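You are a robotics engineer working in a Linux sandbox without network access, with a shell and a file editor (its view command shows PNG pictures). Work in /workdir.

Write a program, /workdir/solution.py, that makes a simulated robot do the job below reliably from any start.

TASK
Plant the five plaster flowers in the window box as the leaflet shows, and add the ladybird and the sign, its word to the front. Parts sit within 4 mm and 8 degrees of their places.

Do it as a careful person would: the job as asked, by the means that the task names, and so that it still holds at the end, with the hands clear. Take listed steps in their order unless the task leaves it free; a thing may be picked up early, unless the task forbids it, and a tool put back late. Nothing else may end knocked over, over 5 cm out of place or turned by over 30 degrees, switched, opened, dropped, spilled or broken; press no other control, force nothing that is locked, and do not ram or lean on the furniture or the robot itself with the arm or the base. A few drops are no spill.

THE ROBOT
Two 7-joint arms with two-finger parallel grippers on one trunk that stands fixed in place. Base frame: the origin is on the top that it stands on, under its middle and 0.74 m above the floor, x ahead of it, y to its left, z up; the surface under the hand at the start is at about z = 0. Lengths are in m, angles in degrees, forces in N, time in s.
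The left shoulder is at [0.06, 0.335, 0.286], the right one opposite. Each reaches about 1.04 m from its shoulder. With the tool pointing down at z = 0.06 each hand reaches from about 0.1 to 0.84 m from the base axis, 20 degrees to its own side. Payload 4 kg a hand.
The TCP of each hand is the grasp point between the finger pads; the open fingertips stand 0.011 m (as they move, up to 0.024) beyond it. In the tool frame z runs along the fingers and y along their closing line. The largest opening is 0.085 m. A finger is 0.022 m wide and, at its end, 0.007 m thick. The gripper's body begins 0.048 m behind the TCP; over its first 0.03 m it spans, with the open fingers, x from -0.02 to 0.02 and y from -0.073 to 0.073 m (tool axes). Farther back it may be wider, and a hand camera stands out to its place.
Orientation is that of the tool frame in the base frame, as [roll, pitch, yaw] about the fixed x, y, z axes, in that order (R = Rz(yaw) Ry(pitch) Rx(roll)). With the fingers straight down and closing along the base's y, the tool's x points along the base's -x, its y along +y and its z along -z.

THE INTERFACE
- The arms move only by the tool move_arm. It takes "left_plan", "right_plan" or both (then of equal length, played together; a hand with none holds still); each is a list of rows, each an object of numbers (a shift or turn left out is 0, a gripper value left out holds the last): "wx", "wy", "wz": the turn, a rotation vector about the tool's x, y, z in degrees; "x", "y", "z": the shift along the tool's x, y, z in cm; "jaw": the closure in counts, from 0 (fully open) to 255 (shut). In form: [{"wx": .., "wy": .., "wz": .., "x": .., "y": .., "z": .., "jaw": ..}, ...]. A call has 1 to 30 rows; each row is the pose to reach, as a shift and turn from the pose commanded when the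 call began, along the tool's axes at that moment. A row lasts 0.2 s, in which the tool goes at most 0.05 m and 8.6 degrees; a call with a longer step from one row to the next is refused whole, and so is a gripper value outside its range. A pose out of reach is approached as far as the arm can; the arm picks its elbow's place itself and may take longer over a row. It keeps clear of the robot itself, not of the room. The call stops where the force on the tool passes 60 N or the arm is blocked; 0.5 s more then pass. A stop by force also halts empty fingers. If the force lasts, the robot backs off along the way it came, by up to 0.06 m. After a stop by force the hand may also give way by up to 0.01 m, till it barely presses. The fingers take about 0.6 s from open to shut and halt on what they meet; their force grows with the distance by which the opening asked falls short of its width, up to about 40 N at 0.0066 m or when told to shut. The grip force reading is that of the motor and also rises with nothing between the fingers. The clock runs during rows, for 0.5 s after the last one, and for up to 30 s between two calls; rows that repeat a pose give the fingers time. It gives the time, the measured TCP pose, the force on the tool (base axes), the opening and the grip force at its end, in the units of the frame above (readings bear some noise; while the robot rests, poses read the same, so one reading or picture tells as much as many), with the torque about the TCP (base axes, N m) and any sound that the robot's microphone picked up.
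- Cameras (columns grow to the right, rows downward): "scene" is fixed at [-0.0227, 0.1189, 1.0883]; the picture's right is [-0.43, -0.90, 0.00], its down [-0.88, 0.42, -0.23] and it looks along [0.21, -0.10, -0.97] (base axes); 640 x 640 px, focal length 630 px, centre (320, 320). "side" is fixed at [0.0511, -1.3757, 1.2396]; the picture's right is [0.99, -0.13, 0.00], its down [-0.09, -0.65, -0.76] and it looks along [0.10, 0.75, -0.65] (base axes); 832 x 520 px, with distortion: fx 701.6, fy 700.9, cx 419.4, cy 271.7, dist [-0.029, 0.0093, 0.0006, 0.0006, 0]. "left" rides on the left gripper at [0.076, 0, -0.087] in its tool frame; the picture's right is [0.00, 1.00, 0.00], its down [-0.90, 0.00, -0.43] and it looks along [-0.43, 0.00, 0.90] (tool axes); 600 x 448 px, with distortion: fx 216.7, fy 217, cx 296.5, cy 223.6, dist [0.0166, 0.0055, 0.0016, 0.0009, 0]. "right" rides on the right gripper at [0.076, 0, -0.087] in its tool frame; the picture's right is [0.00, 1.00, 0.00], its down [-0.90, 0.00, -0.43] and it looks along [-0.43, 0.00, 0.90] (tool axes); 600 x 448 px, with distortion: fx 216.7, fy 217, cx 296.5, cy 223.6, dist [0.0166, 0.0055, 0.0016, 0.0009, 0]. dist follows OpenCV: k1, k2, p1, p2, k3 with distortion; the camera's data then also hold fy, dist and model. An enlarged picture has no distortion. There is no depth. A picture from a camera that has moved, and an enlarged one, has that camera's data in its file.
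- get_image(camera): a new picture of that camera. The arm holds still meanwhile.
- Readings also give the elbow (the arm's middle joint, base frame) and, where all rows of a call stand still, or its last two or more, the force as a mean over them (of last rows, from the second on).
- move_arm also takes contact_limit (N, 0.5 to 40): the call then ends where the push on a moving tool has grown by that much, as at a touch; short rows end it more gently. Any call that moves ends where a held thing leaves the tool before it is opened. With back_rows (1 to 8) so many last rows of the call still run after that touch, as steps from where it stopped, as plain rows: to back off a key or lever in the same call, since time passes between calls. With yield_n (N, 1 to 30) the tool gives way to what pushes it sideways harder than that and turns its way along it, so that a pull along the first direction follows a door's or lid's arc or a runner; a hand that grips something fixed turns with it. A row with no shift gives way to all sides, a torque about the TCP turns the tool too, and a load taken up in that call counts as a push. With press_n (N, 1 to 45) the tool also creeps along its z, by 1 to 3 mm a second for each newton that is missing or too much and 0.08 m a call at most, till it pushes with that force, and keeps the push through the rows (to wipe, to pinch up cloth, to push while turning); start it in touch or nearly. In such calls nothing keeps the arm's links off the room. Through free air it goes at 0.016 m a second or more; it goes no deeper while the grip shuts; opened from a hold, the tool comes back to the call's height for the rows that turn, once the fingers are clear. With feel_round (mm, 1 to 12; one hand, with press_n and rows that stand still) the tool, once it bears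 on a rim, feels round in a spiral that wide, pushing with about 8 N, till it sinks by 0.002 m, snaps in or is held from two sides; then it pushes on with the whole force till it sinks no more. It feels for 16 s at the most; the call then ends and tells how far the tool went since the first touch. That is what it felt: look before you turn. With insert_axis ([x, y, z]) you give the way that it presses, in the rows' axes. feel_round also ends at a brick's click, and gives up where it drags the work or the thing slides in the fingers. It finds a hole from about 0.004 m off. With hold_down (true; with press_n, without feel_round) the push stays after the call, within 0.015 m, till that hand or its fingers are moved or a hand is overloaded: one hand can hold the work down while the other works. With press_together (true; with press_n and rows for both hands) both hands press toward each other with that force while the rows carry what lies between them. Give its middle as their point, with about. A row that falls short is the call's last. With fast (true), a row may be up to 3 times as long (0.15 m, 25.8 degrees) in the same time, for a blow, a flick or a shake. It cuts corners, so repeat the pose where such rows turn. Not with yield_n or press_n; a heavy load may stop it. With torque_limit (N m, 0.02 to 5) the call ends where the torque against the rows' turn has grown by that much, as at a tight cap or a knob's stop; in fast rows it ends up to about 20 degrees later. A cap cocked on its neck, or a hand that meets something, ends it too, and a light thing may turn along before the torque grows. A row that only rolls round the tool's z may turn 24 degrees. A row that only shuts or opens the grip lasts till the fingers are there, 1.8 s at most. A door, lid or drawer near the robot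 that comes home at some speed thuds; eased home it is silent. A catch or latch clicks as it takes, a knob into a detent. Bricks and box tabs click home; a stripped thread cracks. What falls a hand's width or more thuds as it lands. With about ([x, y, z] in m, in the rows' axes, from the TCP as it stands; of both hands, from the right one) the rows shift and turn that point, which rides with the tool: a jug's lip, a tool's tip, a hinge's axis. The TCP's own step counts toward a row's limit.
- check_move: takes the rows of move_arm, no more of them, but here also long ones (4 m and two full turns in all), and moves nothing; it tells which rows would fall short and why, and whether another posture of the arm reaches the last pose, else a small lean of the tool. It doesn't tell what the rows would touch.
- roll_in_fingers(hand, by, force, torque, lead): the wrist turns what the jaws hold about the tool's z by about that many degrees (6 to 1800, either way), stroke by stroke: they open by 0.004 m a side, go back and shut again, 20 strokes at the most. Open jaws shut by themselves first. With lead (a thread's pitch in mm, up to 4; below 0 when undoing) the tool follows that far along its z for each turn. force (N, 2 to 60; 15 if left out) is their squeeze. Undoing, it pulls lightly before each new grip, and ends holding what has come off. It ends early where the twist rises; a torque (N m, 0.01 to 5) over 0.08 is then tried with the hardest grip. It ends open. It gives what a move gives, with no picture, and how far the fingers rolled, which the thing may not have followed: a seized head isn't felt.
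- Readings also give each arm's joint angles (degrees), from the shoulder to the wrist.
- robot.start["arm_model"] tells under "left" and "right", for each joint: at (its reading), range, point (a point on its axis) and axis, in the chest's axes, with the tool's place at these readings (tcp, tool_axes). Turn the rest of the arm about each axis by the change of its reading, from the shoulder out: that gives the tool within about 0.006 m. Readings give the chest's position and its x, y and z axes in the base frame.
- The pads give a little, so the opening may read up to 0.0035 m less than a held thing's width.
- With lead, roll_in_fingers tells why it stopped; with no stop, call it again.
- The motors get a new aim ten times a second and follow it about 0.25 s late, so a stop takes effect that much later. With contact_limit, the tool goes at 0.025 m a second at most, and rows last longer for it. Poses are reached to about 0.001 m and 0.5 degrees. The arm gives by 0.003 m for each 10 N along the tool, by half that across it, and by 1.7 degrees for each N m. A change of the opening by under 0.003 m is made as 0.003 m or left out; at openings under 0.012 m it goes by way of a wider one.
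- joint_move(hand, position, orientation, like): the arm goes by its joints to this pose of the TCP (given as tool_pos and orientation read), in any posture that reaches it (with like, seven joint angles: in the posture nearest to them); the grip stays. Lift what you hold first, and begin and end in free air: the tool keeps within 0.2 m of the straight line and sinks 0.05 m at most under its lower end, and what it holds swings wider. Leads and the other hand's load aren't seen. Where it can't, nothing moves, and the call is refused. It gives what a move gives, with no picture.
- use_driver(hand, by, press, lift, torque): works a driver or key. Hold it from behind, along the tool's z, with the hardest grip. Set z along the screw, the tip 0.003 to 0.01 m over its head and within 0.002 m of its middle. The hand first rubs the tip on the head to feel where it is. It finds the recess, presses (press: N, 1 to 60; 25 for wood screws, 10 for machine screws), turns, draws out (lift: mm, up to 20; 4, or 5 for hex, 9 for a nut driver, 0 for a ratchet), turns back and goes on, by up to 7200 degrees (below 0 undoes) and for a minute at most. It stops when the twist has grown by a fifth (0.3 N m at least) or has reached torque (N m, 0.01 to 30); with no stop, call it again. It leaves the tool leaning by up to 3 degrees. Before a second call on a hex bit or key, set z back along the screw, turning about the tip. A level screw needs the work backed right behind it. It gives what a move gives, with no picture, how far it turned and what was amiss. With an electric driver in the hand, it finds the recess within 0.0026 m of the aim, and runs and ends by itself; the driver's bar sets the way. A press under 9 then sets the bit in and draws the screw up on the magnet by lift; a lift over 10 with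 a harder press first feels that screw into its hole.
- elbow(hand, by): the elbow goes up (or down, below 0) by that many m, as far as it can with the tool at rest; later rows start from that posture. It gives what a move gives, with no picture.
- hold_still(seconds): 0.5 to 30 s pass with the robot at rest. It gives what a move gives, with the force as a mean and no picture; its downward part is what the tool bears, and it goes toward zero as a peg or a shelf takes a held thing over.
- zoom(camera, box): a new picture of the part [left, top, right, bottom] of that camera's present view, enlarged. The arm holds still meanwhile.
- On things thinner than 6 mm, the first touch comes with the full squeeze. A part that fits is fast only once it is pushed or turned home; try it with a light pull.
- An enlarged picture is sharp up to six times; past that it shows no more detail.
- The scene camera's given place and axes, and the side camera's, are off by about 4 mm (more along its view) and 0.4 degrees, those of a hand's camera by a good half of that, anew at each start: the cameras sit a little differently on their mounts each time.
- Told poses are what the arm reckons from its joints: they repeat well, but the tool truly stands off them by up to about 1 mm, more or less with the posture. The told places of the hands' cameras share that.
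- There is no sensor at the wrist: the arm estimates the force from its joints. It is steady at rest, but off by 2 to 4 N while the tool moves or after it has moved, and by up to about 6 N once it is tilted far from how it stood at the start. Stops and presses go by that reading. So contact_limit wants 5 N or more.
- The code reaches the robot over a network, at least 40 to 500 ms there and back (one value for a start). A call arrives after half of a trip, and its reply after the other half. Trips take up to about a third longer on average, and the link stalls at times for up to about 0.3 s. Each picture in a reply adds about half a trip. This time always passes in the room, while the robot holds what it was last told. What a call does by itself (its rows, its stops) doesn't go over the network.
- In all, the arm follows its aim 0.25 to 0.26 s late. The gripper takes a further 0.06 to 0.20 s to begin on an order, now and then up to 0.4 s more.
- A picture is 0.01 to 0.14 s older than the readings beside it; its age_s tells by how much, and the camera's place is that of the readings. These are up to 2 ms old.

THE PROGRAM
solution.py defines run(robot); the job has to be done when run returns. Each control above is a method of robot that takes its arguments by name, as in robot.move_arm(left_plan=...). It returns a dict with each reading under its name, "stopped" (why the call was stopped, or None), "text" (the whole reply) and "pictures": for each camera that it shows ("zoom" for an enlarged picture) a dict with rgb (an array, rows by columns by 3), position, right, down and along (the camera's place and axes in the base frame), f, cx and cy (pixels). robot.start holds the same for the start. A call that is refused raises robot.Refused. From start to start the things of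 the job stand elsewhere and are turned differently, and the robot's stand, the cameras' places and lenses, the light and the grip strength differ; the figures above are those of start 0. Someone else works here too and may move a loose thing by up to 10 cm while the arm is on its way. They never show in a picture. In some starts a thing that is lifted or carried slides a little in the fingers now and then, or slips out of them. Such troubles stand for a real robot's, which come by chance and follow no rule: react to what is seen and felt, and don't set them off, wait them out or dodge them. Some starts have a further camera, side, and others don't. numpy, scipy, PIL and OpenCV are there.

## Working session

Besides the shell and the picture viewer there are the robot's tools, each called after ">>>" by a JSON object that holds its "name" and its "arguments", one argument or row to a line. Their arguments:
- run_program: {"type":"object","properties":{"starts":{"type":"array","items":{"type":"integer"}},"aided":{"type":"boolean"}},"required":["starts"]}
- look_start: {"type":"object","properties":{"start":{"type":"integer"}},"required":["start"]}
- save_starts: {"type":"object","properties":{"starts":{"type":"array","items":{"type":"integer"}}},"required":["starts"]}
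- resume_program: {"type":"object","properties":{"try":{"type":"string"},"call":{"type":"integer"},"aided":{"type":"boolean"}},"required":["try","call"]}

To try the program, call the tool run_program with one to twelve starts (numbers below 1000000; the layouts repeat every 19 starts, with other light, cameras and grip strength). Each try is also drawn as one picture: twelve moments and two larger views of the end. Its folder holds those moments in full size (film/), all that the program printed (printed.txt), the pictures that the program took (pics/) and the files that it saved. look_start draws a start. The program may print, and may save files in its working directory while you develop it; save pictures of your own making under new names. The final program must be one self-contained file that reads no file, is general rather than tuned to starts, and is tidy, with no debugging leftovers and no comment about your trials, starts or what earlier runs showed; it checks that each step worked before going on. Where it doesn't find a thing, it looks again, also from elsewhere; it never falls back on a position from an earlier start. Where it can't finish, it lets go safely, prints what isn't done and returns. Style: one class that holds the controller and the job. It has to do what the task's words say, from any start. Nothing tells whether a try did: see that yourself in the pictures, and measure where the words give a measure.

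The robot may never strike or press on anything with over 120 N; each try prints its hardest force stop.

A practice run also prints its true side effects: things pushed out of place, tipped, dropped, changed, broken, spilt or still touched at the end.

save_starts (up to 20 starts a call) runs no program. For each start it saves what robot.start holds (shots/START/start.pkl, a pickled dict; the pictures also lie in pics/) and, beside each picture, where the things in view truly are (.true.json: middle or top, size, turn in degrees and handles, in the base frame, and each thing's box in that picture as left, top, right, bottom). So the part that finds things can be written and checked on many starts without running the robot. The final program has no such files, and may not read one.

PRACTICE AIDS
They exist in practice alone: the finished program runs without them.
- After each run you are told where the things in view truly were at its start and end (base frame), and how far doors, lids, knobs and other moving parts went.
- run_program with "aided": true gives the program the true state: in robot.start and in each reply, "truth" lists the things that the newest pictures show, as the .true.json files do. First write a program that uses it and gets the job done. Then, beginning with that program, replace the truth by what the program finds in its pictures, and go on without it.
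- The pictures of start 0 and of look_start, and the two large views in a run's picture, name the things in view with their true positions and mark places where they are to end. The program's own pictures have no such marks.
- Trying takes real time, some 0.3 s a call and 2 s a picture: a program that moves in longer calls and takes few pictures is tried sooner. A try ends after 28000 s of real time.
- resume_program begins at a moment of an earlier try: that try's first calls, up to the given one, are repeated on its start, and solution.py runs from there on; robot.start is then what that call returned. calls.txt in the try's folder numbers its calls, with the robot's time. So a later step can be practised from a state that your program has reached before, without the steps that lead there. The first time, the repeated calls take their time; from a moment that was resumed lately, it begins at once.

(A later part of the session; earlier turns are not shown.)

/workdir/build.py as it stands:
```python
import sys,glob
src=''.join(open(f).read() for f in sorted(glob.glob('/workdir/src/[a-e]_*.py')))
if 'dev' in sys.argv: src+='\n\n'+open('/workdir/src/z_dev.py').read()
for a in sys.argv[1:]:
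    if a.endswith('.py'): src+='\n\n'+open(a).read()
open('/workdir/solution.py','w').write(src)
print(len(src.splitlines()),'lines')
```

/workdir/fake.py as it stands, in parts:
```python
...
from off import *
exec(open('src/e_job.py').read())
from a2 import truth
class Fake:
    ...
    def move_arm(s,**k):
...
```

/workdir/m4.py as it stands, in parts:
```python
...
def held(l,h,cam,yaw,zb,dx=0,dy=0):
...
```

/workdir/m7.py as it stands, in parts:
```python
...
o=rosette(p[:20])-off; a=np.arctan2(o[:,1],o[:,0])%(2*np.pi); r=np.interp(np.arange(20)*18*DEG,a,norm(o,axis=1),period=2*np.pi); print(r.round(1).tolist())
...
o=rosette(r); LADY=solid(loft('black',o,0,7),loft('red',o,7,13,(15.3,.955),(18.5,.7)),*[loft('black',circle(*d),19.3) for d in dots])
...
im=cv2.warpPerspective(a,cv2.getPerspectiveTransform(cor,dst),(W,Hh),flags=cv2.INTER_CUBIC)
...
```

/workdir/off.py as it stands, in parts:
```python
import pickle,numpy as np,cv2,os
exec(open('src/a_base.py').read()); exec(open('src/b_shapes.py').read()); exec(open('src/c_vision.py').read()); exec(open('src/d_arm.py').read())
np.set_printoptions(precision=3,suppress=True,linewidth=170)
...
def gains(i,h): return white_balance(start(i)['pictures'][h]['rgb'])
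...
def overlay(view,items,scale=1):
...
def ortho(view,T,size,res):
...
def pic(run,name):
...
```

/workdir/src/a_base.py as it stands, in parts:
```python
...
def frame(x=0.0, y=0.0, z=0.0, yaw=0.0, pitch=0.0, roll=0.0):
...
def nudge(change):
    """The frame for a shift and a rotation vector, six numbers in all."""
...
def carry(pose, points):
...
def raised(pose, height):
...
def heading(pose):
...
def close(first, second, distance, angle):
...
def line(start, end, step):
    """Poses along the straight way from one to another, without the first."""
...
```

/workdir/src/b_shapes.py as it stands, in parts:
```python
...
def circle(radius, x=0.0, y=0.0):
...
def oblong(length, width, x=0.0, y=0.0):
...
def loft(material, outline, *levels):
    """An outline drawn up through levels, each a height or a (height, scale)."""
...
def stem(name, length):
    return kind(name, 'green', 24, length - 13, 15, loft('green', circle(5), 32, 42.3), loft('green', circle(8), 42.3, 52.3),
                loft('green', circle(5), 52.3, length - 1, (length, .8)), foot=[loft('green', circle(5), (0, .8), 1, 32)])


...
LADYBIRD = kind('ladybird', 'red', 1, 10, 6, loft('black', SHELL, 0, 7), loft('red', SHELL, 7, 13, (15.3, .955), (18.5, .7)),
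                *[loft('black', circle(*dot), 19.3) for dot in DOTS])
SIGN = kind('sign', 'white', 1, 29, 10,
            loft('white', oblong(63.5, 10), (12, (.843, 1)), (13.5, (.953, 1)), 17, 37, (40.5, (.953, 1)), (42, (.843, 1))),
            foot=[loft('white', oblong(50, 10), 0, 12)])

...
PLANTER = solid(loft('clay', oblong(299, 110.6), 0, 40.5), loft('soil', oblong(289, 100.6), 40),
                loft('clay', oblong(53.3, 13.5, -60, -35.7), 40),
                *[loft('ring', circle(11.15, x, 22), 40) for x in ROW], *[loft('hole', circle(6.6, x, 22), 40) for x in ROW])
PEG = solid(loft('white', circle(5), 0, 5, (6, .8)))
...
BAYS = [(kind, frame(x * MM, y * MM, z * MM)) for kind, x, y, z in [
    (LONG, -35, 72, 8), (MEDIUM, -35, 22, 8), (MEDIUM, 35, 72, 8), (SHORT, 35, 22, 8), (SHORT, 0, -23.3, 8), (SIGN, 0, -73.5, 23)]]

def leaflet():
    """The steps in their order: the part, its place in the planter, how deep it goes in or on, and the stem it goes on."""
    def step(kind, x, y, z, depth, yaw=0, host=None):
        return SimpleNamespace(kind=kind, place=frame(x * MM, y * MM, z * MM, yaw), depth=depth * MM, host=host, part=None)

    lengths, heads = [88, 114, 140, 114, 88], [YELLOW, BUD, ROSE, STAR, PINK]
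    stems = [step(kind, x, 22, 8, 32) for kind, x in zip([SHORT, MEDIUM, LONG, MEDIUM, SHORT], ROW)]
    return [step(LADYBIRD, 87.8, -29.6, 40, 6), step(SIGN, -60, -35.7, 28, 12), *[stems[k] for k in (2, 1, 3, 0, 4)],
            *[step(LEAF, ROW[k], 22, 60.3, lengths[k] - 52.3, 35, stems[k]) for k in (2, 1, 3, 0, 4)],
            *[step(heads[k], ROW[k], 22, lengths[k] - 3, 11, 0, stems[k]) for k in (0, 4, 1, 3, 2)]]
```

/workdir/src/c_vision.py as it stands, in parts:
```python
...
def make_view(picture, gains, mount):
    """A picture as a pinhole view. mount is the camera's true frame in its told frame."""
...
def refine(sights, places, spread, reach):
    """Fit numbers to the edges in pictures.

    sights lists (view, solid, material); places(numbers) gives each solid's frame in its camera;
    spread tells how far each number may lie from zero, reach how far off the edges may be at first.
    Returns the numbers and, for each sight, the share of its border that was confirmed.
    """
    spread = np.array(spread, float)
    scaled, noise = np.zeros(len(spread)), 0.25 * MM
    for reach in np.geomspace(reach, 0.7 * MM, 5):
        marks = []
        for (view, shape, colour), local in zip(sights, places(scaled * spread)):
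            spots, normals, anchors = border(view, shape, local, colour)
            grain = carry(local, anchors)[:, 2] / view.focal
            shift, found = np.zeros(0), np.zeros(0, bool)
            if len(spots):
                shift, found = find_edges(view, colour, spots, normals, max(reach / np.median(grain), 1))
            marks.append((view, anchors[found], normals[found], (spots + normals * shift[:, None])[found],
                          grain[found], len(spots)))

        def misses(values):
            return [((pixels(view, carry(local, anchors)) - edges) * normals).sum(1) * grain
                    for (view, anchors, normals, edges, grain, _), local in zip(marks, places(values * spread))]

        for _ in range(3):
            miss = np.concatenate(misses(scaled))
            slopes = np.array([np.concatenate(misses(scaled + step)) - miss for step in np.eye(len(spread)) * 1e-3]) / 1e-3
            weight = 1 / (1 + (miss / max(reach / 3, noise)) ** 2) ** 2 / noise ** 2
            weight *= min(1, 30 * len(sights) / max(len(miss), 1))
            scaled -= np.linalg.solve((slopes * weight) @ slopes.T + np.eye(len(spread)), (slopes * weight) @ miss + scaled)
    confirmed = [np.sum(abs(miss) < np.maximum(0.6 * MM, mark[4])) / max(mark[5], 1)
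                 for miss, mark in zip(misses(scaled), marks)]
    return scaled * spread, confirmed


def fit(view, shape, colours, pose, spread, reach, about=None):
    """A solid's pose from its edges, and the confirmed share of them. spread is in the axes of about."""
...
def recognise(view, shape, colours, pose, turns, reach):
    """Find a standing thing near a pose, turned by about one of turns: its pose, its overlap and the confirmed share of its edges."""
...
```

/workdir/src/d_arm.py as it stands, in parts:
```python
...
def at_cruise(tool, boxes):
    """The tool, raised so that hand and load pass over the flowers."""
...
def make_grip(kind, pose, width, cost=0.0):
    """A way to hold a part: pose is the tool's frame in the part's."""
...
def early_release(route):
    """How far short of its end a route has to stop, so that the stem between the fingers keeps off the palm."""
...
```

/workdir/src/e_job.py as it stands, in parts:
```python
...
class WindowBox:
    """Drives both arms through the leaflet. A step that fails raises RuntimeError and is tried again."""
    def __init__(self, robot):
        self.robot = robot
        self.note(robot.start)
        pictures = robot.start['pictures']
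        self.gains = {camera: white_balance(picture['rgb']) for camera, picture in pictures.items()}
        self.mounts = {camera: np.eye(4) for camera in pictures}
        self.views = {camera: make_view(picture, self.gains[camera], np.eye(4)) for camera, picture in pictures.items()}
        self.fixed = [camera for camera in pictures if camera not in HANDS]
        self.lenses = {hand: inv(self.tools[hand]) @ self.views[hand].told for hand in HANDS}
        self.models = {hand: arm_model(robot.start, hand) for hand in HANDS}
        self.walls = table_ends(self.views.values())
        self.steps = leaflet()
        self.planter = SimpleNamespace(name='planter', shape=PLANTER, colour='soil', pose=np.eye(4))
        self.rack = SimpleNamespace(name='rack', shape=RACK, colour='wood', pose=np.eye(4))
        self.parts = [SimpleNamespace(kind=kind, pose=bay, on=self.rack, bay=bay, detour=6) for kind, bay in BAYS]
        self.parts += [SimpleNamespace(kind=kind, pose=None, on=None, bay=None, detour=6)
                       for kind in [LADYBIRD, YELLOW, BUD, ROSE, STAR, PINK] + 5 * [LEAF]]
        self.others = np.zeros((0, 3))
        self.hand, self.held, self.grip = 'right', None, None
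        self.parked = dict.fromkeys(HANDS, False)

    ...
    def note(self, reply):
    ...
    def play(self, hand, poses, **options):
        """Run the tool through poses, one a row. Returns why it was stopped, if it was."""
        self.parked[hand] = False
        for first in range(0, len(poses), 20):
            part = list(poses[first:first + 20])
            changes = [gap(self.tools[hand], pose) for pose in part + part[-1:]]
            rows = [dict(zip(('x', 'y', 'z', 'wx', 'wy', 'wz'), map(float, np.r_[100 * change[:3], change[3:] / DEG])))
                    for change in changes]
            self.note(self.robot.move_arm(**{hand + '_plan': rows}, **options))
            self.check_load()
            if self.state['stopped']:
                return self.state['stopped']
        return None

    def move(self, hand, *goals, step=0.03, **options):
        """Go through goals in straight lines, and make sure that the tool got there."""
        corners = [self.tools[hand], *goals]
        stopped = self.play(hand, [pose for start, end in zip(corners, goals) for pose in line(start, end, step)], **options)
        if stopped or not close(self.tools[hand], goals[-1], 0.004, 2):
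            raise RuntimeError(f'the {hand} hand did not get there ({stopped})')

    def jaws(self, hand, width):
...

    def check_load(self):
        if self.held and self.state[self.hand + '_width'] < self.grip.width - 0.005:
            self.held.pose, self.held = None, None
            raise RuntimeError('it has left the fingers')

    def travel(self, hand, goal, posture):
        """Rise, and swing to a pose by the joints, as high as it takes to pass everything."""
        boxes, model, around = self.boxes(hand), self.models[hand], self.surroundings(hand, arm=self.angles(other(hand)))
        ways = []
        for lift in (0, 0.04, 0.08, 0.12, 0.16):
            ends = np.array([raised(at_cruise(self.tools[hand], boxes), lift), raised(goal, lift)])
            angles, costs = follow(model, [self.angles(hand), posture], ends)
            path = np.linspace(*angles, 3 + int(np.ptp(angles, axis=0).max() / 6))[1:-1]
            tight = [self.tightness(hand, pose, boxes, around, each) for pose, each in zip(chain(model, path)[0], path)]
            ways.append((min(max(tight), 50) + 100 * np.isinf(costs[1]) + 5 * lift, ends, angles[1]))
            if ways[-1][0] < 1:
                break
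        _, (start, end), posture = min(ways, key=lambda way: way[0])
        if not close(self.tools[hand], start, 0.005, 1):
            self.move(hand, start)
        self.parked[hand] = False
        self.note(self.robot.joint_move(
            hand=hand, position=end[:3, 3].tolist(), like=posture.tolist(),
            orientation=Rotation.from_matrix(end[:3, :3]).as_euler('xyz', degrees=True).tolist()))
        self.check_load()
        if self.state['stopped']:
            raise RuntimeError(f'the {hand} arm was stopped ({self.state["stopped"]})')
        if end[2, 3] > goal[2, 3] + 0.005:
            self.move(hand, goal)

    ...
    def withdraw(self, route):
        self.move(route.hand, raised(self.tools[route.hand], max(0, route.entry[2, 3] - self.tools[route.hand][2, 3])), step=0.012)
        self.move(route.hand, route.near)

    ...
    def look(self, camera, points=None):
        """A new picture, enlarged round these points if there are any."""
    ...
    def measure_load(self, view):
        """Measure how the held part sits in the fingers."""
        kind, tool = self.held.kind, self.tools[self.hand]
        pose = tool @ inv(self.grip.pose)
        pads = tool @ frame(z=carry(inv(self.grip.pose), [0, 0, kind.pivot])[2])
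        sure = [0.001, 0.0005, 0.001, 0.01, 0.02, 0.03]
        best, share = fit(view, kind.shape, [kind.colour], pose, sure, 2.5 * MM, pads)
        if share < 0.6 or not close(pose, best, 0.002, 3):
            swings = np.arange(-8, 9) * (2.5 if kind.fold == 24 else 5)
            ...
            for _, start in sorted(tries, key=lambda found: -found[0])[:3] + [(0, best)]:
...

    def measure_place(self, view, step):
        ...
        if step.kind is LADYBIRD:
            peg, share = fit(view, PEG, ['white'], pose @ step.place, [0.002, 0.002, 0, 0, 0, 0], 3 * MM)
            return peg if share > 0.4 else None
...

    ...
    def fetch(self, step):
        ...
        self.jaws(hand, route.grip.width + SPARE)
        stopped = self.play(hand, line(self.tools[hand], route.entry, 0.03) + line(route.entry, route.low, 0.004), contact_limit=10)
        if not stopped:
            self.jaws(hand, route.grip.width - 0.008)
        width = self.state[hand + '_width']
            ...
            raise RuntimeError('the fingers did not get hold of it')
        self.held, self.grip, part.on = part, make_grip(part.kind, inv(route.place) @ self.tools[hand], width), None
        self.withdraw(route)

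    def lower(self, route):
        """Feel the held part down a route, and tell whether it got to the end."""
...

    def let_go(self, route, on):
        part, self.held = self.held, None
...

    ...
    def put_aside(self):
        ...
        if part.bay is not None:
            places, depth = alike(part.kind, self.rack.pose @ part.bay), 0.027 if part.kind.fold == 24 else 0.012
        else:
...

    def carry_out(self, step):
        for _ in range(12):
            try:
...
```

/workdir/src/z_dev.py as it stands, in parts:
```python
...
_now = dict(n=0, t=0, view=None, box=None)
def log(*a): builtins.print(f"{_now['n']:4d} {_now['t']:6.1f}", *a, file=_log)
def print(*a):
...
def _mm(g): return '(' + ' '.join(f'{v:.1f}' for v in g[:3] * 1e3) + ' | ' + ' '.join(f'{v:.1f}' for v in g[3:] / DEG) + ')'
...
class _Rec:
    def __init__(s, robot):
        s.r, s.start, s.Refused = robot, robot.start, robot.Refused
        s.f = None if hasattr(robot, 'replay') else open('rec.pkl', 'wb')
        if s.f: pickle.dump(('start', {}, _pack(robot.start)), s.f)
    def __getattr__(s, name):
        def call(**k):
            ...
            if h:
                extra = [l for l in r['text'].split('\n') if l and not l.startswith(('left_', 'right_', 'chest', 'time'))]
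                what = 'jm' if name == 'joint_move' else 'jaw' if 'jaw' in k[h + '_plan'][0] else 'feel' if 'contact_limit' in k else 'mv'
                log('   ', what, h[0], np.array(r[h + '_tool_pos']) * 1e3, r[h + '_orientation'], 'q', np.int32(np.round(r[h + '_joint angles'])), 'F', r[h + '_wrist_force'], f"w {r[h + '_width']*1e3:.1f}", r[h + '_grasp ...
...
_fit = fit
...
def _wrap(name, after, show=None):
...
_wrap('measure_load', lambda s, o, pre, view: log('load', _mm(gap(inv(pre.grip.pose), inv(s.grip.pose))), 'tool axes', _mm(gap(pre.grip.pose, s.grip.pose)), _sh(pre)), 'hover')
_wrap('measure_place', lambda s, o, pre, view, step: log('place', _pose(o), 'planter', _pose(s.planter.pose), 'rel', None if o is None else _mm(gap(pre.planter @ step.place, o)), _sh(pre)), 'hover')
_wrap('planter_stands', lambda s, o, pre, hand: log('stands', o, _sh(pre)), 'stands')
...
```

```bash
cd /workdir && sed -n '1,18p' m7.py > m10.py && cat >> m10.py <<'EOF'
cx,cy=int(W/2+87.8/res),int(Hh/2+29.6/res)
crop=cv2.resize(im[cy-130:cy+130,cx-130:cx+130,::-1],None,fx=2,fy=2,interpolation=cv2.INTER_CUBIC)
ov=overlay(fv,[(LADY,frame(.0878,-.0296),'red')],2)[2*cy-260:2*cy+260,2*cx-260:2*cx+260]
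pickle.dump(im,open('plan.pkl','wb'))
cv2.imwrite('v/b.png',np.hstack([crop,ov]))
EOF
python m10.py; cat > m11.py <<'EOF'
exec(open('off.py').read())
M=nudge([-.0008,.001,-.0003,0,0,0]); G=gains(6,'right')
ims=[]
for n in ('059','062','066'):
    v=make_view(pic('016_start6',n+'_zoom'),G,M)
    p,c,s=recognise(v,LADYBIRD.shown,['red'],frame(.3465,-.204,0,-87),[0],.01); print(p[:3,3],heading(p),c,s)
    p2,s=fit(v,LADYBIRD.shown,['red'],p,[.003,.003,.005,.0,.0,.1],.002); print('  free z',p2[:3,3],heading(p2),s)
    ims.append(overlay(v,[(LADYBIRD.shown,p,'red')])[:,50:550])
    if n=='059': o=ortho(v,p@frame(z=.017),(260/6e3,260/6e3),1/12e3)
a=cv2.imread('v/b.png'); top=np.hstack([a,o[:520,:520]]); bot=np.hstack(ims); bot=np.pad(bot,((0,0),(0,top.shape[1]-bot.shape[1]),(0,0)))
cv2.imwrite('v/a.png',np.vstack([top,bot]))
EOF
python m11.py
```

```text
[15.4, 15.7, 16.4, 16.9, 17.5, 17.0, 17.0, 18.1, 17.1, 16.2, 15.3, 15.2, 15.5, 16.0, 16.5, 16.9, 16.3, 15.7, 15.4, 15.2]
[[2.3, -6.2, 5.3], [2.6, -6.8, -3.8], [2.6, 0.5, -8.3], [2.1, 5.6, 6.7], [2.1, 6.0, -1.2]]
[ 0.345 -0.205 -0.   ] -86.3969950891541 0.817867104601856 0.9556650246305419
  free z [ 0.345 -0.204 -0.002] -86.78271772010703 0.973170731707317
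[ 0.344 -0.204 -0.   ] -86.51092499914233 0.780304475161071 0.9847161572052402
  free z [ 0.345 -0.204 -0.002] -86.80701089968733 0.9892241379310345
[ 0.346 -0.203 -0.   ] -88.31395443113465 0.8252674335005716 0.9887387387387387
  free z [ 0.346 -0.203 -0.002] -87.27421957936437 0.933184855233853Traceback (most recent call last):
  File "/workdir/m10.py", line 21, in <module>
    ov=overlay(fv,[(LADY,frame(.0878,-.0296),'red')],2)[2*cy-260:2*cy+260,2*cx-260:2*cx+260]
               ^^
NameError: name 'fv' is not defined. Did you mean: 'v'?
Traceback (most recent call last):
  File "/workdir/m11.py", line 10, in <module>
    a=cv2.imread('v/b.png'); top=np.hstack([a,o[:520,:520]]); bot=np.hstack(ims); bot=np.pad(bot,((0,0),(0,top.shape[1]-bot.shape[1]),(0,0)))
                                 ~~~~~~~~~^^^^^^^^^^^^^^^^^^
ValueError: all the input array dimensions except for the concatenation axis must match exactly, but along dimension 0, the array at index 0 has size 1200 and the array at index 1 has size 520
```

View /workdir/v/a.png

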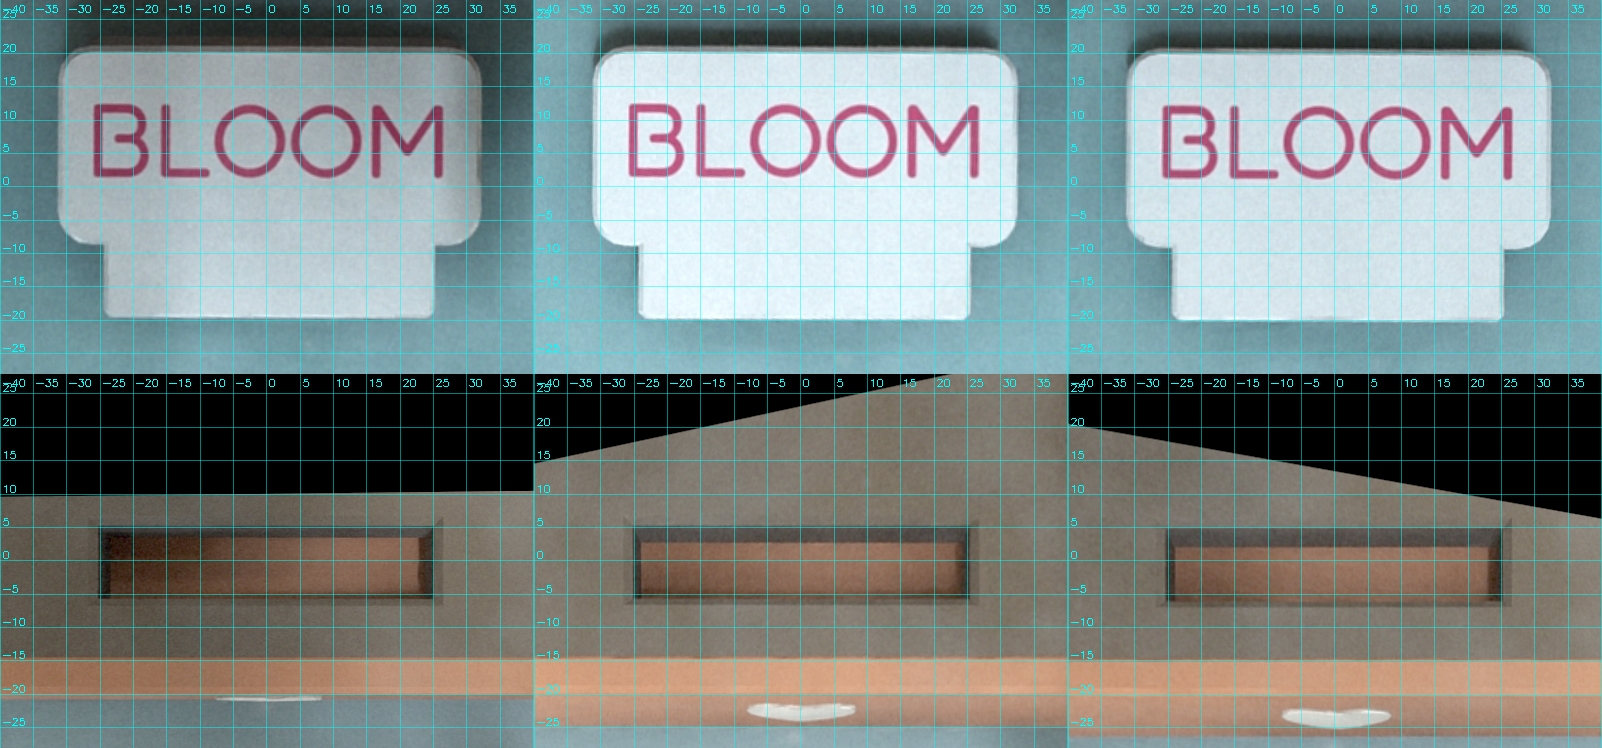

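```bash
cd /workdir && sed -n '1,19p' m7.py > m10.py && cat >> m10.py <<'EOF'
cx,cy=int(W/2+87.8/res),int(Hh/2+29.6/res)
crop=cv2.resize(im[cy-130:cy+130,cx-130:cx+130,::-1],None,fx=2,fy=2,interpolation=cv2.INTER_CUBIC)
ov=overlay(fv,[(LADY,frame(.0878,-.0296),'red')],2)[2*cy-260:2*cy+260,2*cx-260:2*cx+260]
pickle.dump(im,open('plan.pkl','wb'))
cv2.imwrite('v/b.png',np.hstack([crop,ov]))
EOF
python m10.py && python m11.py
```

```text
[15.4, 15.7, 16.4, 16.9, 17.5, 17.0, 17.0, 18.1, 17.1, 16.2, 15.3, 15.2, 15.5, 16.0, 16.5, 16.9, 16.3, 15.7, 15.4, 15.2]
[[2.3, -6.2, 5.3], [2.6, -6.8, -3.8], [2.6, 0.5, -8.3], [2.1, 5.6, 6.7], [2.1, 6.0, -1.2]]
[ 0.345 -0.205 -0.   ] -86.3969950891541 0.817867104601856 0.9556650246305419
  free z [ 0.345 -0.204 -0.002] -86.78271772010703 0.973170731707317
[ 0.344 -0.204 -0.   ] -86.51092499914233 0.780304475161071 0.9847161572052402
  free z [ 0.345 -0.204 -0.002] -86.80701089968733 0.9892241379310345
[ 0.346 -0.203 -0.   ] -88.31395443113465 0.8252674335005716 0.9887387387387387
  free z [ 0.346 -0.203 -0.002] -87.27421957936437 0.933184855233853
```

View /workdir/v/a.png

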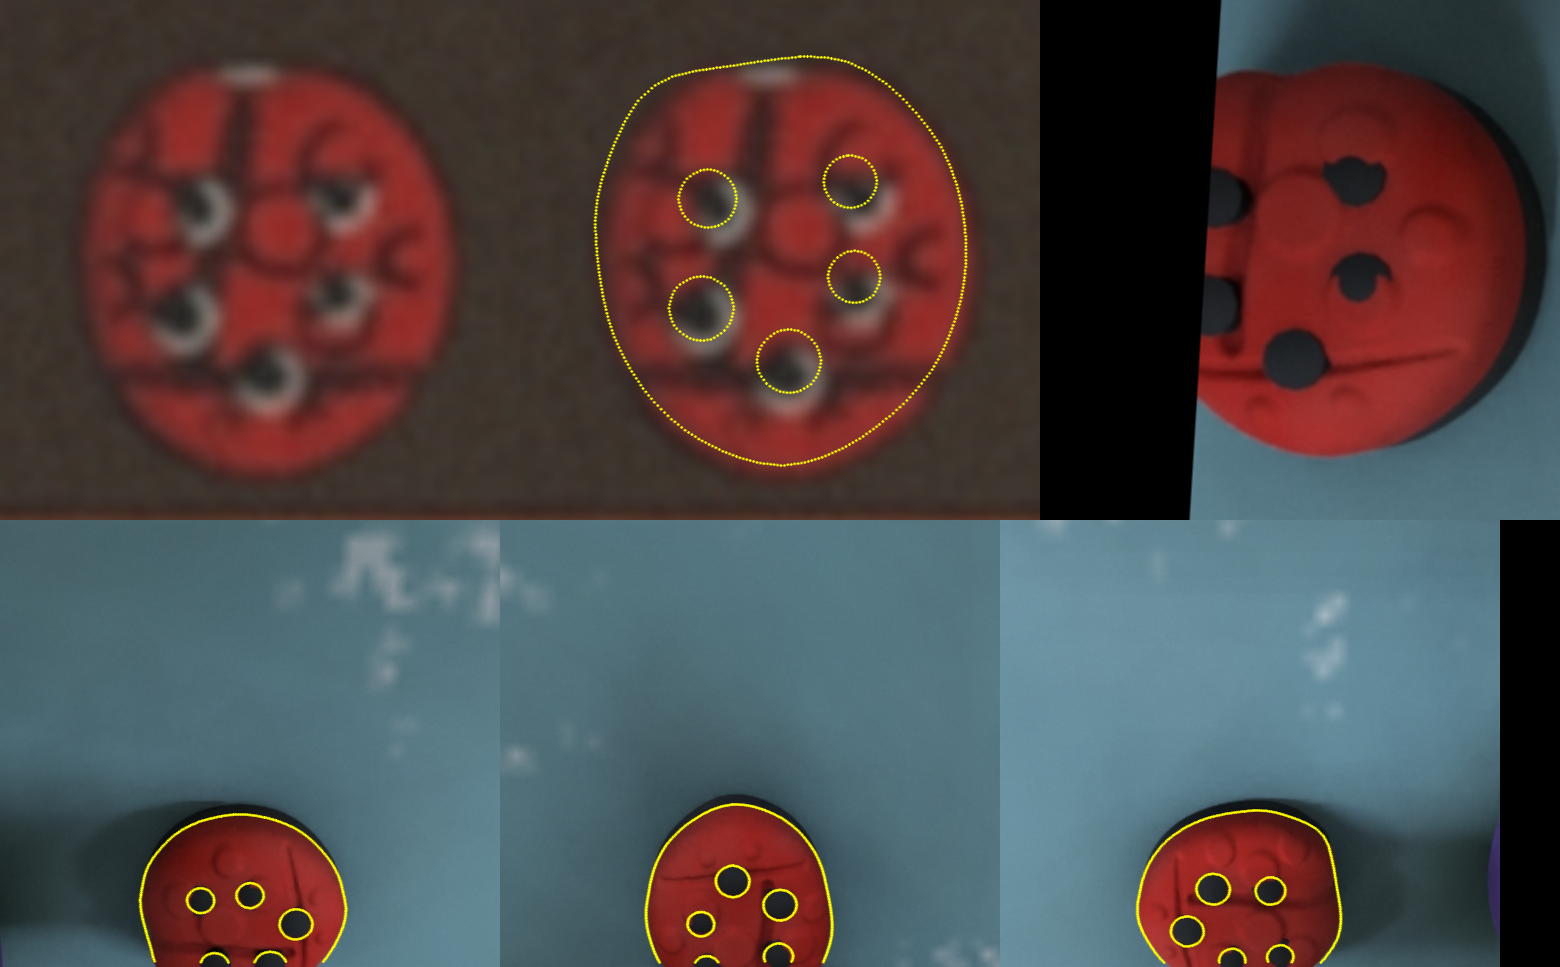

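```bash
cd /workdir && python - <<'EOF'
import re
def sub(f,a,b,n=1):
    s=open(f).read(); assert s.count(a)>=1,(f,a); open(f,'w').write(s.replace(a,b) if n==0 else s.replace(a,b,n))
B='src/b_shapes.py'
sub(B,"loft('green', circle(5), 32, 42.3)","loft('green', circle(5), 27, 42.3)")
sub(B,"(0, .8), 1, 32)]","(0, .8), 1, 27)]")
sub(B,"""SIGN = kind('sign', 'white', 1, 29, 10,
            loft('white', oblong(63.5, 10), (12, (.843, 1)), (13.5, (.953, 1)), 17, 37, (40.5, (.953, 1)), (42, (.843, 1))),
            foot=[loft('white', oblong(50, 10), 0, 12)])""",
"""SIGN = kind('sign', 'white', 1, 28, 10,
            loft('white', oblong(63.6, 10), (11, (.843, .9)), (12.5, (.953, 1)), 16, 36, (39.5, (.953, 1)), (41, (.843, .9))),
            foot=[loft('white', oblong(49.6, 10), (0, (.98, .9)), 0.5, 11)])""")
sub(B,"oblong(53.3, 13.5, -60, -35.7)","oblong(53.3, 13.5, -60, -36)")
sub(B,"(SIGN, 0, -73.5, 23)","(SIGN, 0, -73.5, 24)")
sub(B,"step(kind, x, 22, 8, 32)","step(kind, x, 22, 16, 24)")
sub(B,"step(LADYBIRD, 87.8, -29.6, 40, 6), step(SIGN, -60, -35.7, 28, 12)","step(LADYBIRD, 87.8, -29.6, 40, 6, -4.4), step(SIGN, -60, -36, 29, 11)")
sub(B,"22, 60.3, lengths","22, 68.3, lengths")
sub(B,"lengths[k] - 3, 11","lengths[k] + 5, 11")
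C='src/c_vision.py'
sub(C,"""    Returns the numbers and, for each sight, the share of its border that was confirmed.
    \"\"\"
    spread = np.array(spread, float)""","""    Returns the numbers and, for each sight, the share of its border that was confirmed.
    A further number takes up how much thicker or thinner the light makes everything look.
    \"\"\"
    spread = np.r_[spread, 0.15 * MM]""")
sub(C,"places(scaled * spread)):","places((scaled * spread)[:-1])):")
sub(C,"""* normals).sum(1) * grain
                    for (view, anchors, normals, edges, grain, _), local in zip(marks, places(values * spread))]""",
"""* normals).sum(1) * grain + values[-1] * spread[-1]
                    for (view, anchors, normals, edges, grain, _), local in zip(marks, places((values * spread)[:-1]))]""")
sub(C,"return scaled * spread, confirmed","return (scaled * spread)[:-1], confirmed")
E='src/e_job.py'
sub(E,"""        self.note(robot.start)
""","""        self.note(robot.start)
        self.aims = dict(self.tools)
""")
sub(E,"""            changes = [gap(self.tools[hand], pose) for pose in part + part[-1:]]""","""            changes = [gap(self.aims[hand], pose) for pose in part + part[-1:]]""")
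sub(E,"""            self.note(self.robot.move_arm(**{hand + '_plan': rows}, **options))
            self.check_load()
""","""            self.note(self.robot.move_arm(**{hand + '_plan': rows}, **options))
            self.arrived(hand, part[-1])
""")
sub(E,"""    def move(self, hand""","""    def arrived(self, hand, goal):
        \"\"\"Keep track of the commanded pose, from which the next rows count, and make sure that the load is still there.\"\"\"
        tool = self.tools[hand]
        aim = goal if close(tool, goal, np.inf, 1.2) else tool
        self.aims[hand] = frame(*tool[:3, 3] - aim[:3, 3]) @ aim if self.state['stopped'] or not close(tool, aim, 0.002, 2) else aim
        if self.held and self.state[self.hand + '_width'] < self.grip.width - 0.005:
            self.held.pose, self.held = None, None
            raise RuntimeError('it has left the fingers')

    def settle(self, hand, goal, point):
        \"\"\"Shift the tool sideways till a point that rides with it stands where the goal has it.\"\"\"
        for _ in range(2):
            miss = (carry(self.tools[hand], point) - carry(goal, point))[:2]
            if norm(miss) > 0.5 * MM:
                self.aims[hand] = frame(*miss) @ goal
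                self.play(hand, [goal])

    def move(self, hand""")
sub(E,"corners = [self.tools[hand], *goals]","corners = [self.aims[hand], *goals]")
sub(E,"""    def check_load(self):
        if self.held and self.state[self.hand + '_width'] < self.grip.width - 0.005:
            self.held.pose, self.held = None, None
            raise RuntimeError('it has left the fingers')

""","")
sub(E,"""tolist()))
        self.check_load()""","""tolist()))
        self.arrived(hand, end)""")
sub(E,"at_cruise(self.tools[hand], boxes), lift)","at_cruise(self.aims[hand], boxes), lift)")
sub(E,"""        self.move(route.hand, raised(self.tools[route.hand], max(0, route.entry[2, 3] - self.tools[route.hand][2, 3])), step=0.012)""",
"""        aim = self.aims[route.hand]
        self.move(route.hand, raised(aim, max(0, route.entry[2, 3] - aim[2, 3])), step=0.012)""")
sub(E,"line(self.tools[hand], route.entry, 0.03) + line(route.entry, route.low, 0.004)","line(self.aims[hand], route.entry, 0.03) + line(route.entry, route.low, 0.004)")
sub(E,"self.jaws(hand, route.grip.width - 0.008)","self.jaws(hand, 0)")
sub(E,"""        self.held, self.grip, part.on = part, make_grip(part.kind, inv(route.place) @ self.tools[hand], width), None""",
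"""        off = gap(route.low, self.tools[hand]) * [1, 0, 1, 0, 1, 0]
        self.held, self.grip, part.on = part, make_grip(part.kind, route.grip.pose @ nudge(off), width), None""")
s=open(E).read()
a=s.index("    def lower(self, route):"); b=s.index("    def let_go(")
s=s[:a]+'''    def feel(self, route):
        """Press lightly along a route, and feel round for the hole."""
        hand, aim = route.hand, self.aims[route.hand]
        self.note(self.robot.move_arm(**{hand + '_plan': [{'z': 0.0}] * 2}, press_n=9, feel_round=4,
                                      insert_axis=(-route.way @ aim[:3, :3]).tolist()))
        self.arrived(hand, frame(*self.tools[hand][:3, 3] - aim[:3, 3]) @ aim)

    def lower(self, route):
        """Feel the held part down a route, and tell whether it got to the end."""
        hand, early = route.hand, early_release(route)
        if self.play(hand, line(self.aims[hand], route.entry, 0.03), contact_limit=8):
            return False
        self.settle(hand, route.entry, inv(route.grip.pose)[:3, 3])
        felt, left = False, route.depth + ENTRY
        for _ in range(3):
            heights = [left]
            while heights[-1] > (early or -0.006):
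                free = early + 0.008 < heights[-1] < route.depth - 0.003
                heights.append(max(heights[-1] - (0.005 if free else 0.002), early or -0.006))
            touched = self.play(hand, [frame(*route.way * (height - left)) @ self.aims[hand] for height in heights[1:]], contact_limit=10)
            left = (self.tools[hand][:3, 3] - route.low[:3, 3]) @ route.way
            if left < early + 0.0025:
                return left > -0.003 and bool(touched or early or felt)
            if left > route.depth - 0.004:
                if felt:
                    break
                self.feel(route)
                felt, left = True, (self.tools[hand][:3, 3] - route.low[:3, 3]) @ route.way
        return False

'''+s[b:]
open(E,'w').write(s)
sub(E,"0.027 if part.kind.fold == 24 else 0.012","0.035 - part.bay[2, 3]")
sub(E,"for _ in range(12):","for _ in range(5):")
sub(E,"sure = [0.001, 0.0005, 0.001, 0.01, 0.02, 0.03]","sure = [0.0008, 0.0005, 0.0003, 0.005, 0.008, 0.03]")
sub(E,"peg, share = fit(view, PEG, ['white'], pose @ step.place","peg, share = fit(view, PEG, ['white'], pose @ step.place")
Z='src/z_dev.py'
sub(Z,"if l and not l.startswith(('left_', 'right_', 'chest', 'time'))]","if l and not l.startswith(('left', 'right', 'chest', 'time'))]")
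sub(Z,"'feel' if 'contact_limit' in k else 'mv'","'feel' if 'contact_limit' in k else 'ROUND' if 'feel_round' in k else 'mv'")
sub(Z,"extra = [l for l","extra = [l.replace('the force on the tool changed by as much as was asked; the commanded pose now lies on the row\\'s line, as far along as the tool got', 'TOUCH') for l")
sub(Z,"s.f = None if hasattr(robot, 'replay') else open('rec.pkl', 'wb')","s.f = None")
sub(Z,"_wrap('measure_place'","""_ml = WindowBox.measure_load
def _measure_load(self, view):
    kind, tool = self.held.kind, self.tools[self.hand]
    pose = tool @ inv(self.grip.pose); pads = tool @ frame(z=carry(inv(self.grip.pose), [0, 0, kind.pivot])[2])
    p, sh = _fit(view, kind.shape, [kind.colour], pose, [0.006, 0.002, 0.006, 0.03, 0.1, 0.1], 3 * MM, pads)
    log('loose', kind.name, _mm(gap(pads, p @ inv(pose) @ pads)), f'{sh:.2f}')
    pickle.dump(dict(kind=kind.name, told=view.told, pose=view.pose, focal=view.focal, centre=view.centre, tool=tool, grip=self.grip.pose, gains=self.gains[self.hand]), open(f"hover{_now['n']}.pkl", 'wb'))
    return _ml(self, view)
WindowBox.measure_load = _measure_load
_wrap('measure_place'""")
EOF
grep -n "check_load" src/*; python build.py dev; python -c "import solution"; head -30 fake.py
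```

```text
1359 lines
import sys,time
from off import *
exec(open('src/e_job.py').read())
from a2 import truth
class Fake:
    class Refused(Exception): pass
    def __init__(s,i):
        s.start=start(i); s.st=dict(s.start); s.m={h:arm_model(s.start,h) for h in HANDS}; s.t=0; s.w=None
    def put(s,h,T,q):
        s.st=dict(s.st); s.st[h+'_tool_pos']=T[:3,3].tolist(); s.st[h+'_orientation']=Rotation.from_matrix(T[:3,:3]).as_euler('xyz',degrees=True).tolist(); s.st[h+'_joint angles']=list(q); s.st['stopped']=None
        return s.st
    def move_arm(s,**k):
        h='left' if 'left_plan' in k else 'right'; rows=k[h+'_plan']; T0=toolpose(s.st,h); q=s.st[h+'_joint angles']
        if 'jaw' in rows[0]:
            w=.0852-rows[0]['jaw']*.000334; s.st=dict(s.st); s.st[h+'_width']=w+.008 if s.w=='grip' and w<s.st[h+'_width']-.015 and s.low else w; s.t+=1.2; return s.st
        for r in rows[::3]+rows[-1:]:
            T=T0@nudge([r['x']/100,r['y']/100,r['z']/100,r['wx']*DEG,r['wy']*DEG,r['wz']*DEG]); q,c=follow(s.m[h],[q],T[None]); q=q[0]
        if np.isinf(c[0]): print('      !! limit',h,q.round())
        s.t+=.5+.2*len(rows); s.low='contact_limit' in k
        return s.put(h,T,q)
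    def joint_move(s,hand,position,orientation,like):
        s.t+=1.5+abs(np.array(like)-s.st[hand+'_joint angles']).max()/22; s.low=False
        return s.put(hand,frame(*position,*orientation[::-1]),like)
class W(WindowBox):
    def look(s,*a,**k): return None
    def measure(s,p,h): return True
    def measure_load(s,v): pass
    def measure_place(s,v,step): return s.goal(step)
    def planter_stands(s,h): return True
    def lower(s,r):
```

```bash
cd /workdir && python - <<'EOF'
E='src/e_job.py'
s=open(E).read()
a=s.index("        felt, left = False, route.depth + ENTRY"); b=s.index("    def let_go(")
s=s[:a]+'''        felt, end = False, early or -0.012
        for _ in range(4):
            heights = [self.height(route)]
            while heights[-1] > end or len(heights) < 2:
                heights.append(max(heights[-1] - (0.004 if early + 0.008 < heights[-1] < route.depth - 0.003 else 0.002), end))
            self.play(hand, [frame(*route.way * (height - heights[0])) @ self.aims[hand] for height in heights[1:]], contact_limit=9)
            if self.height(route) < early + 0.0025:
                return self.height(route) > -0.003
            if self.height(route) > route.depth - 0.004:
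                if felt:
                    break
                self.feel(route)
                felt = True
        return False

'''+s[b:]
s=s.replace('''    def feel(self, route):''','''    def height(self, route):
        """How far the tool has yet to go to the end of a route."""
        return (self.tools[route.hand][:3, 3] - route.low[:3, 3]) @ route.way

    def feel(self, route):''')
open(E,'w').write(s)
EOF
python build.py dev; cat > lg.sh <<'EOF'
#!/bin/bash
# usage: lg.sh run [pattern]
f=$(ls -d /workdir/runs/$1*)/log.txt
if [ -z "$2" ]; then grep -E "=====|LOWER|\*\*|done|REFUSED|ROUND|Error|cpu" $f | sed 's/ q \[[^]]*\]//; s/  */ /g' | cut -c1-${W:-200}
else grep -E "$2" $f | sed 's/ q \[[^]]*\]//; s/  */ /g' | cut -c1-${W:-200}; fi
EOF
chmod +x lg.sh
```

```text
1361 lines
```

>>> {"name": "run_program", "arguments": {
  "starts": [6,14]
}}

```text
start 6: the program ran to its end; ended at 1099 s after 534 calls; force stops 0; side effects: none; picture: runs/017_start6/film.png
truly, at the start (base frame, m): plaster planter middle [0.365, 0.036, 0.023], turned -91.0 degrees; short stem middle [0.32, 0.322, 0.052], turned -79.0 degrees; leaf pair middle [0.48, 0.028, 0.007], turned 19.0 degrees; yellow daisy head middle [0.155, 0.036, 0.011], turned -17.0 degrees; medium stem middle [0.42, 0.305, 0.065], turned -79.0 degrees; leaf pair middle [0.474, 0.133, 0.007], turned 165.0 degrees; purple bud head middle [0.408, -0.195, 0.012], turned 173.0 degrees; long stem middle [0.407, 0.374, 0.078], turned -79.0 degrees; leaf pair middle [0.234, -0.259, 0.007], turned 31.0 degrees; red rose head middle [0.22, -0.178, 0.012], turned 139.0 degrees; medium stem middle [0.358, 0.365, 0.065], turned -79.0 degrees; leaf pair middle [0.165, -0.077, 0.007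], turned -128.0 degrees; blue star flower head middle [0.471, -0.316, 0.011], turned 57.0 degrees; short stem middle [0.371, 0.296, 0.052], turned -79.0 degrees; leaf pair middle [0.164, 0.153, 0.007], turned -32.0 degrees; pink daisy head middle [0.586, -0.282, 0.011], turned -94.0 degrees
truly, at the end (base frame, m): plaster planter middle [0.364, 0.036, 0.023], turned -92.0 degrees; short stem middle [0.383, -0.085, 0.06], turned -77.0 degrees; leaf pair middle [0.383, -0.085, 0.075], turned 123.0 degrees; yellow daisy head middle [0.39, 0.155, 0.104], turned 28.0 degrees; medium stem middle [0.679, 0.391, 0.008], turned -140.0 degrees; leaf pair middle [0.474, 0.133, 0.007], turned 165.0 degrees; purple bud head middle [0.408, -0.195, 0.012], turned 173.0 degrees; long stem middle [0.673, 0.433, 0.007], turned 32.0 degrees; leaf pair middle [0.39, 0.155, 0.075], turned 123.0 degrees; red rose head middle [0.22, -0.178, 0.012], turned 139.0 degrees; medium stem middle [0.385, -0.025, 0.073], turned 176.0 degrees; leaf pair middle [0.385, -0.025, 0.075], turned -57.0 degrees; blue star flower head middle [0.383, -0.026, 0.13], turned 125.0 degrees; short stem middle [0.39, 0.155, 0.06], turned -93.0 degrees; leaf pair middle [0.164, 0.153, 0.007], turned -32.0 degrees; pink daisy head middle [0.382, -0.085, 0.104], turned -32.0 degrees
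99 230s long stem: it did not go in
109 260s long stem: it did not go in
121 292s long stem: it did not go in
123 293s long stem: it has to come in otherwise than was thought
135 312s long stem: it did not go in
167 374s medium stem: it did not go in
176 387s medium stem: it did not go in
186 401s medium stem: it did not go in
197 416s medium stem: it did not go in
208 432s medium stem: it did not go in
283 604s medium stem: it is not where it was
534 1099s Not in place: long stem, medium stem, leaf pair, leaf pair, purple bud, red rose

start 14: the program ran to its end; ended at 796 s after 398 calls; force stops 0; side effects: none; picture: runs/017_start14/film.png
truly, at the start (base frame, m): plaster planter middle [0.294, 0.152, 0.023], turned -87.0 degrees; short stem middle [0.289, 0.505, 0.052], turned -116.0 degrees; leaf pair middle [0.051, 0.459, 0.007], turned 165.0 degrees; yellow daisy head middle [0.066, 0.136, 0.011], turned -48.0 degrees; medium stem middle [0.359, 0.431, 0.065], turned -116.0 degrees; leaf pair middle [0.076, -0.068, 0.007], turned 132.0 degrees; purple bud head middle [0.421, 0.081, 0.012], turned -83.0 degrees; long stem middle [0.39, 0.494, 0.078], turned -116.0 degrees; leaf pair middle [0.174, 0.299, 0.007], turned -63.0 degrees; red rose head middle [0.429, 0.014, 0.012], turned 44.0 degrees; medium stem middle [0.345, 0.516, 0.065], turned -116.0 degrees; leaf pair middle [0.404, 0.228, 0.007], turned -65.0 degrees; blue star flower head middle [0.123, 0.015, 0.011], turned -146.0 degrees; short stem middle [0.314, 0.453, 0.052], turned -116.0 degrees; leaf pair middle [0.421, -0.077, 0.007], turned 150.0 degrees; pink daisy head middle [0.042, 0.226, 0.011], turned 140.0 degrees
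truly, at the end (base frame, m): plaster planter middle [0.294, 0.152, 0.023], turned -87.0 degrees; short stem middle [0.322, 0.033, 0.06], turned 79.0 degrees; leaf pair middle [0.36, -0.096, 0.007], turned 80.0 degrees; yellow daisy head middle [0.309, 0.273, 0.104], turned -147.0 degrees; medium stem middle [0.313, 0.213, 0.073], turned -116.0 degrees; leaf pair middle [0.319, 0.093, 0.075], turned 127.0 degrees; purple bud head middle [0.311, 0.215, 0.131], turned -87.0 degrees; long stem middle [0.316, 0.153, 0.086], turned 162.0 degrees; leaf pair middle [0.309, 0.274, 0.075], turned -52.0 degrees; red rose head middle [0.317, 0.154, 0.157], turned -86.0 degrees; medium stem middle [0.319, 0.093, 0.073], turned -157.0 degrees; leaf pair middle [0.312, 0.214, 0.075], turned -53.0 degrees; blue star flower head middle [0.317, 0.092, 0.13], turned 130.0 degrees; short stem middle [0.309, 0.273, 0.06], turned -14.0 degrees; leaf pair middle [0.316, 0.153, 0.075], turned 129.0 degrees; pink daisy head middle [0.322, 0.034, 0.104], turned -26.0 degrees
283 554s leaf pair: it found no way there; nothing moved
283 554s leaf pair: it found no way there; nothing moved
283 554s leaf pair: it found no way there; nothing moved
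283 554s leaf pair: it found no way there; nothing moved
283 554s leaf pair: it found no way there; nothing moved
393 796s Not in place: leaf pair
```

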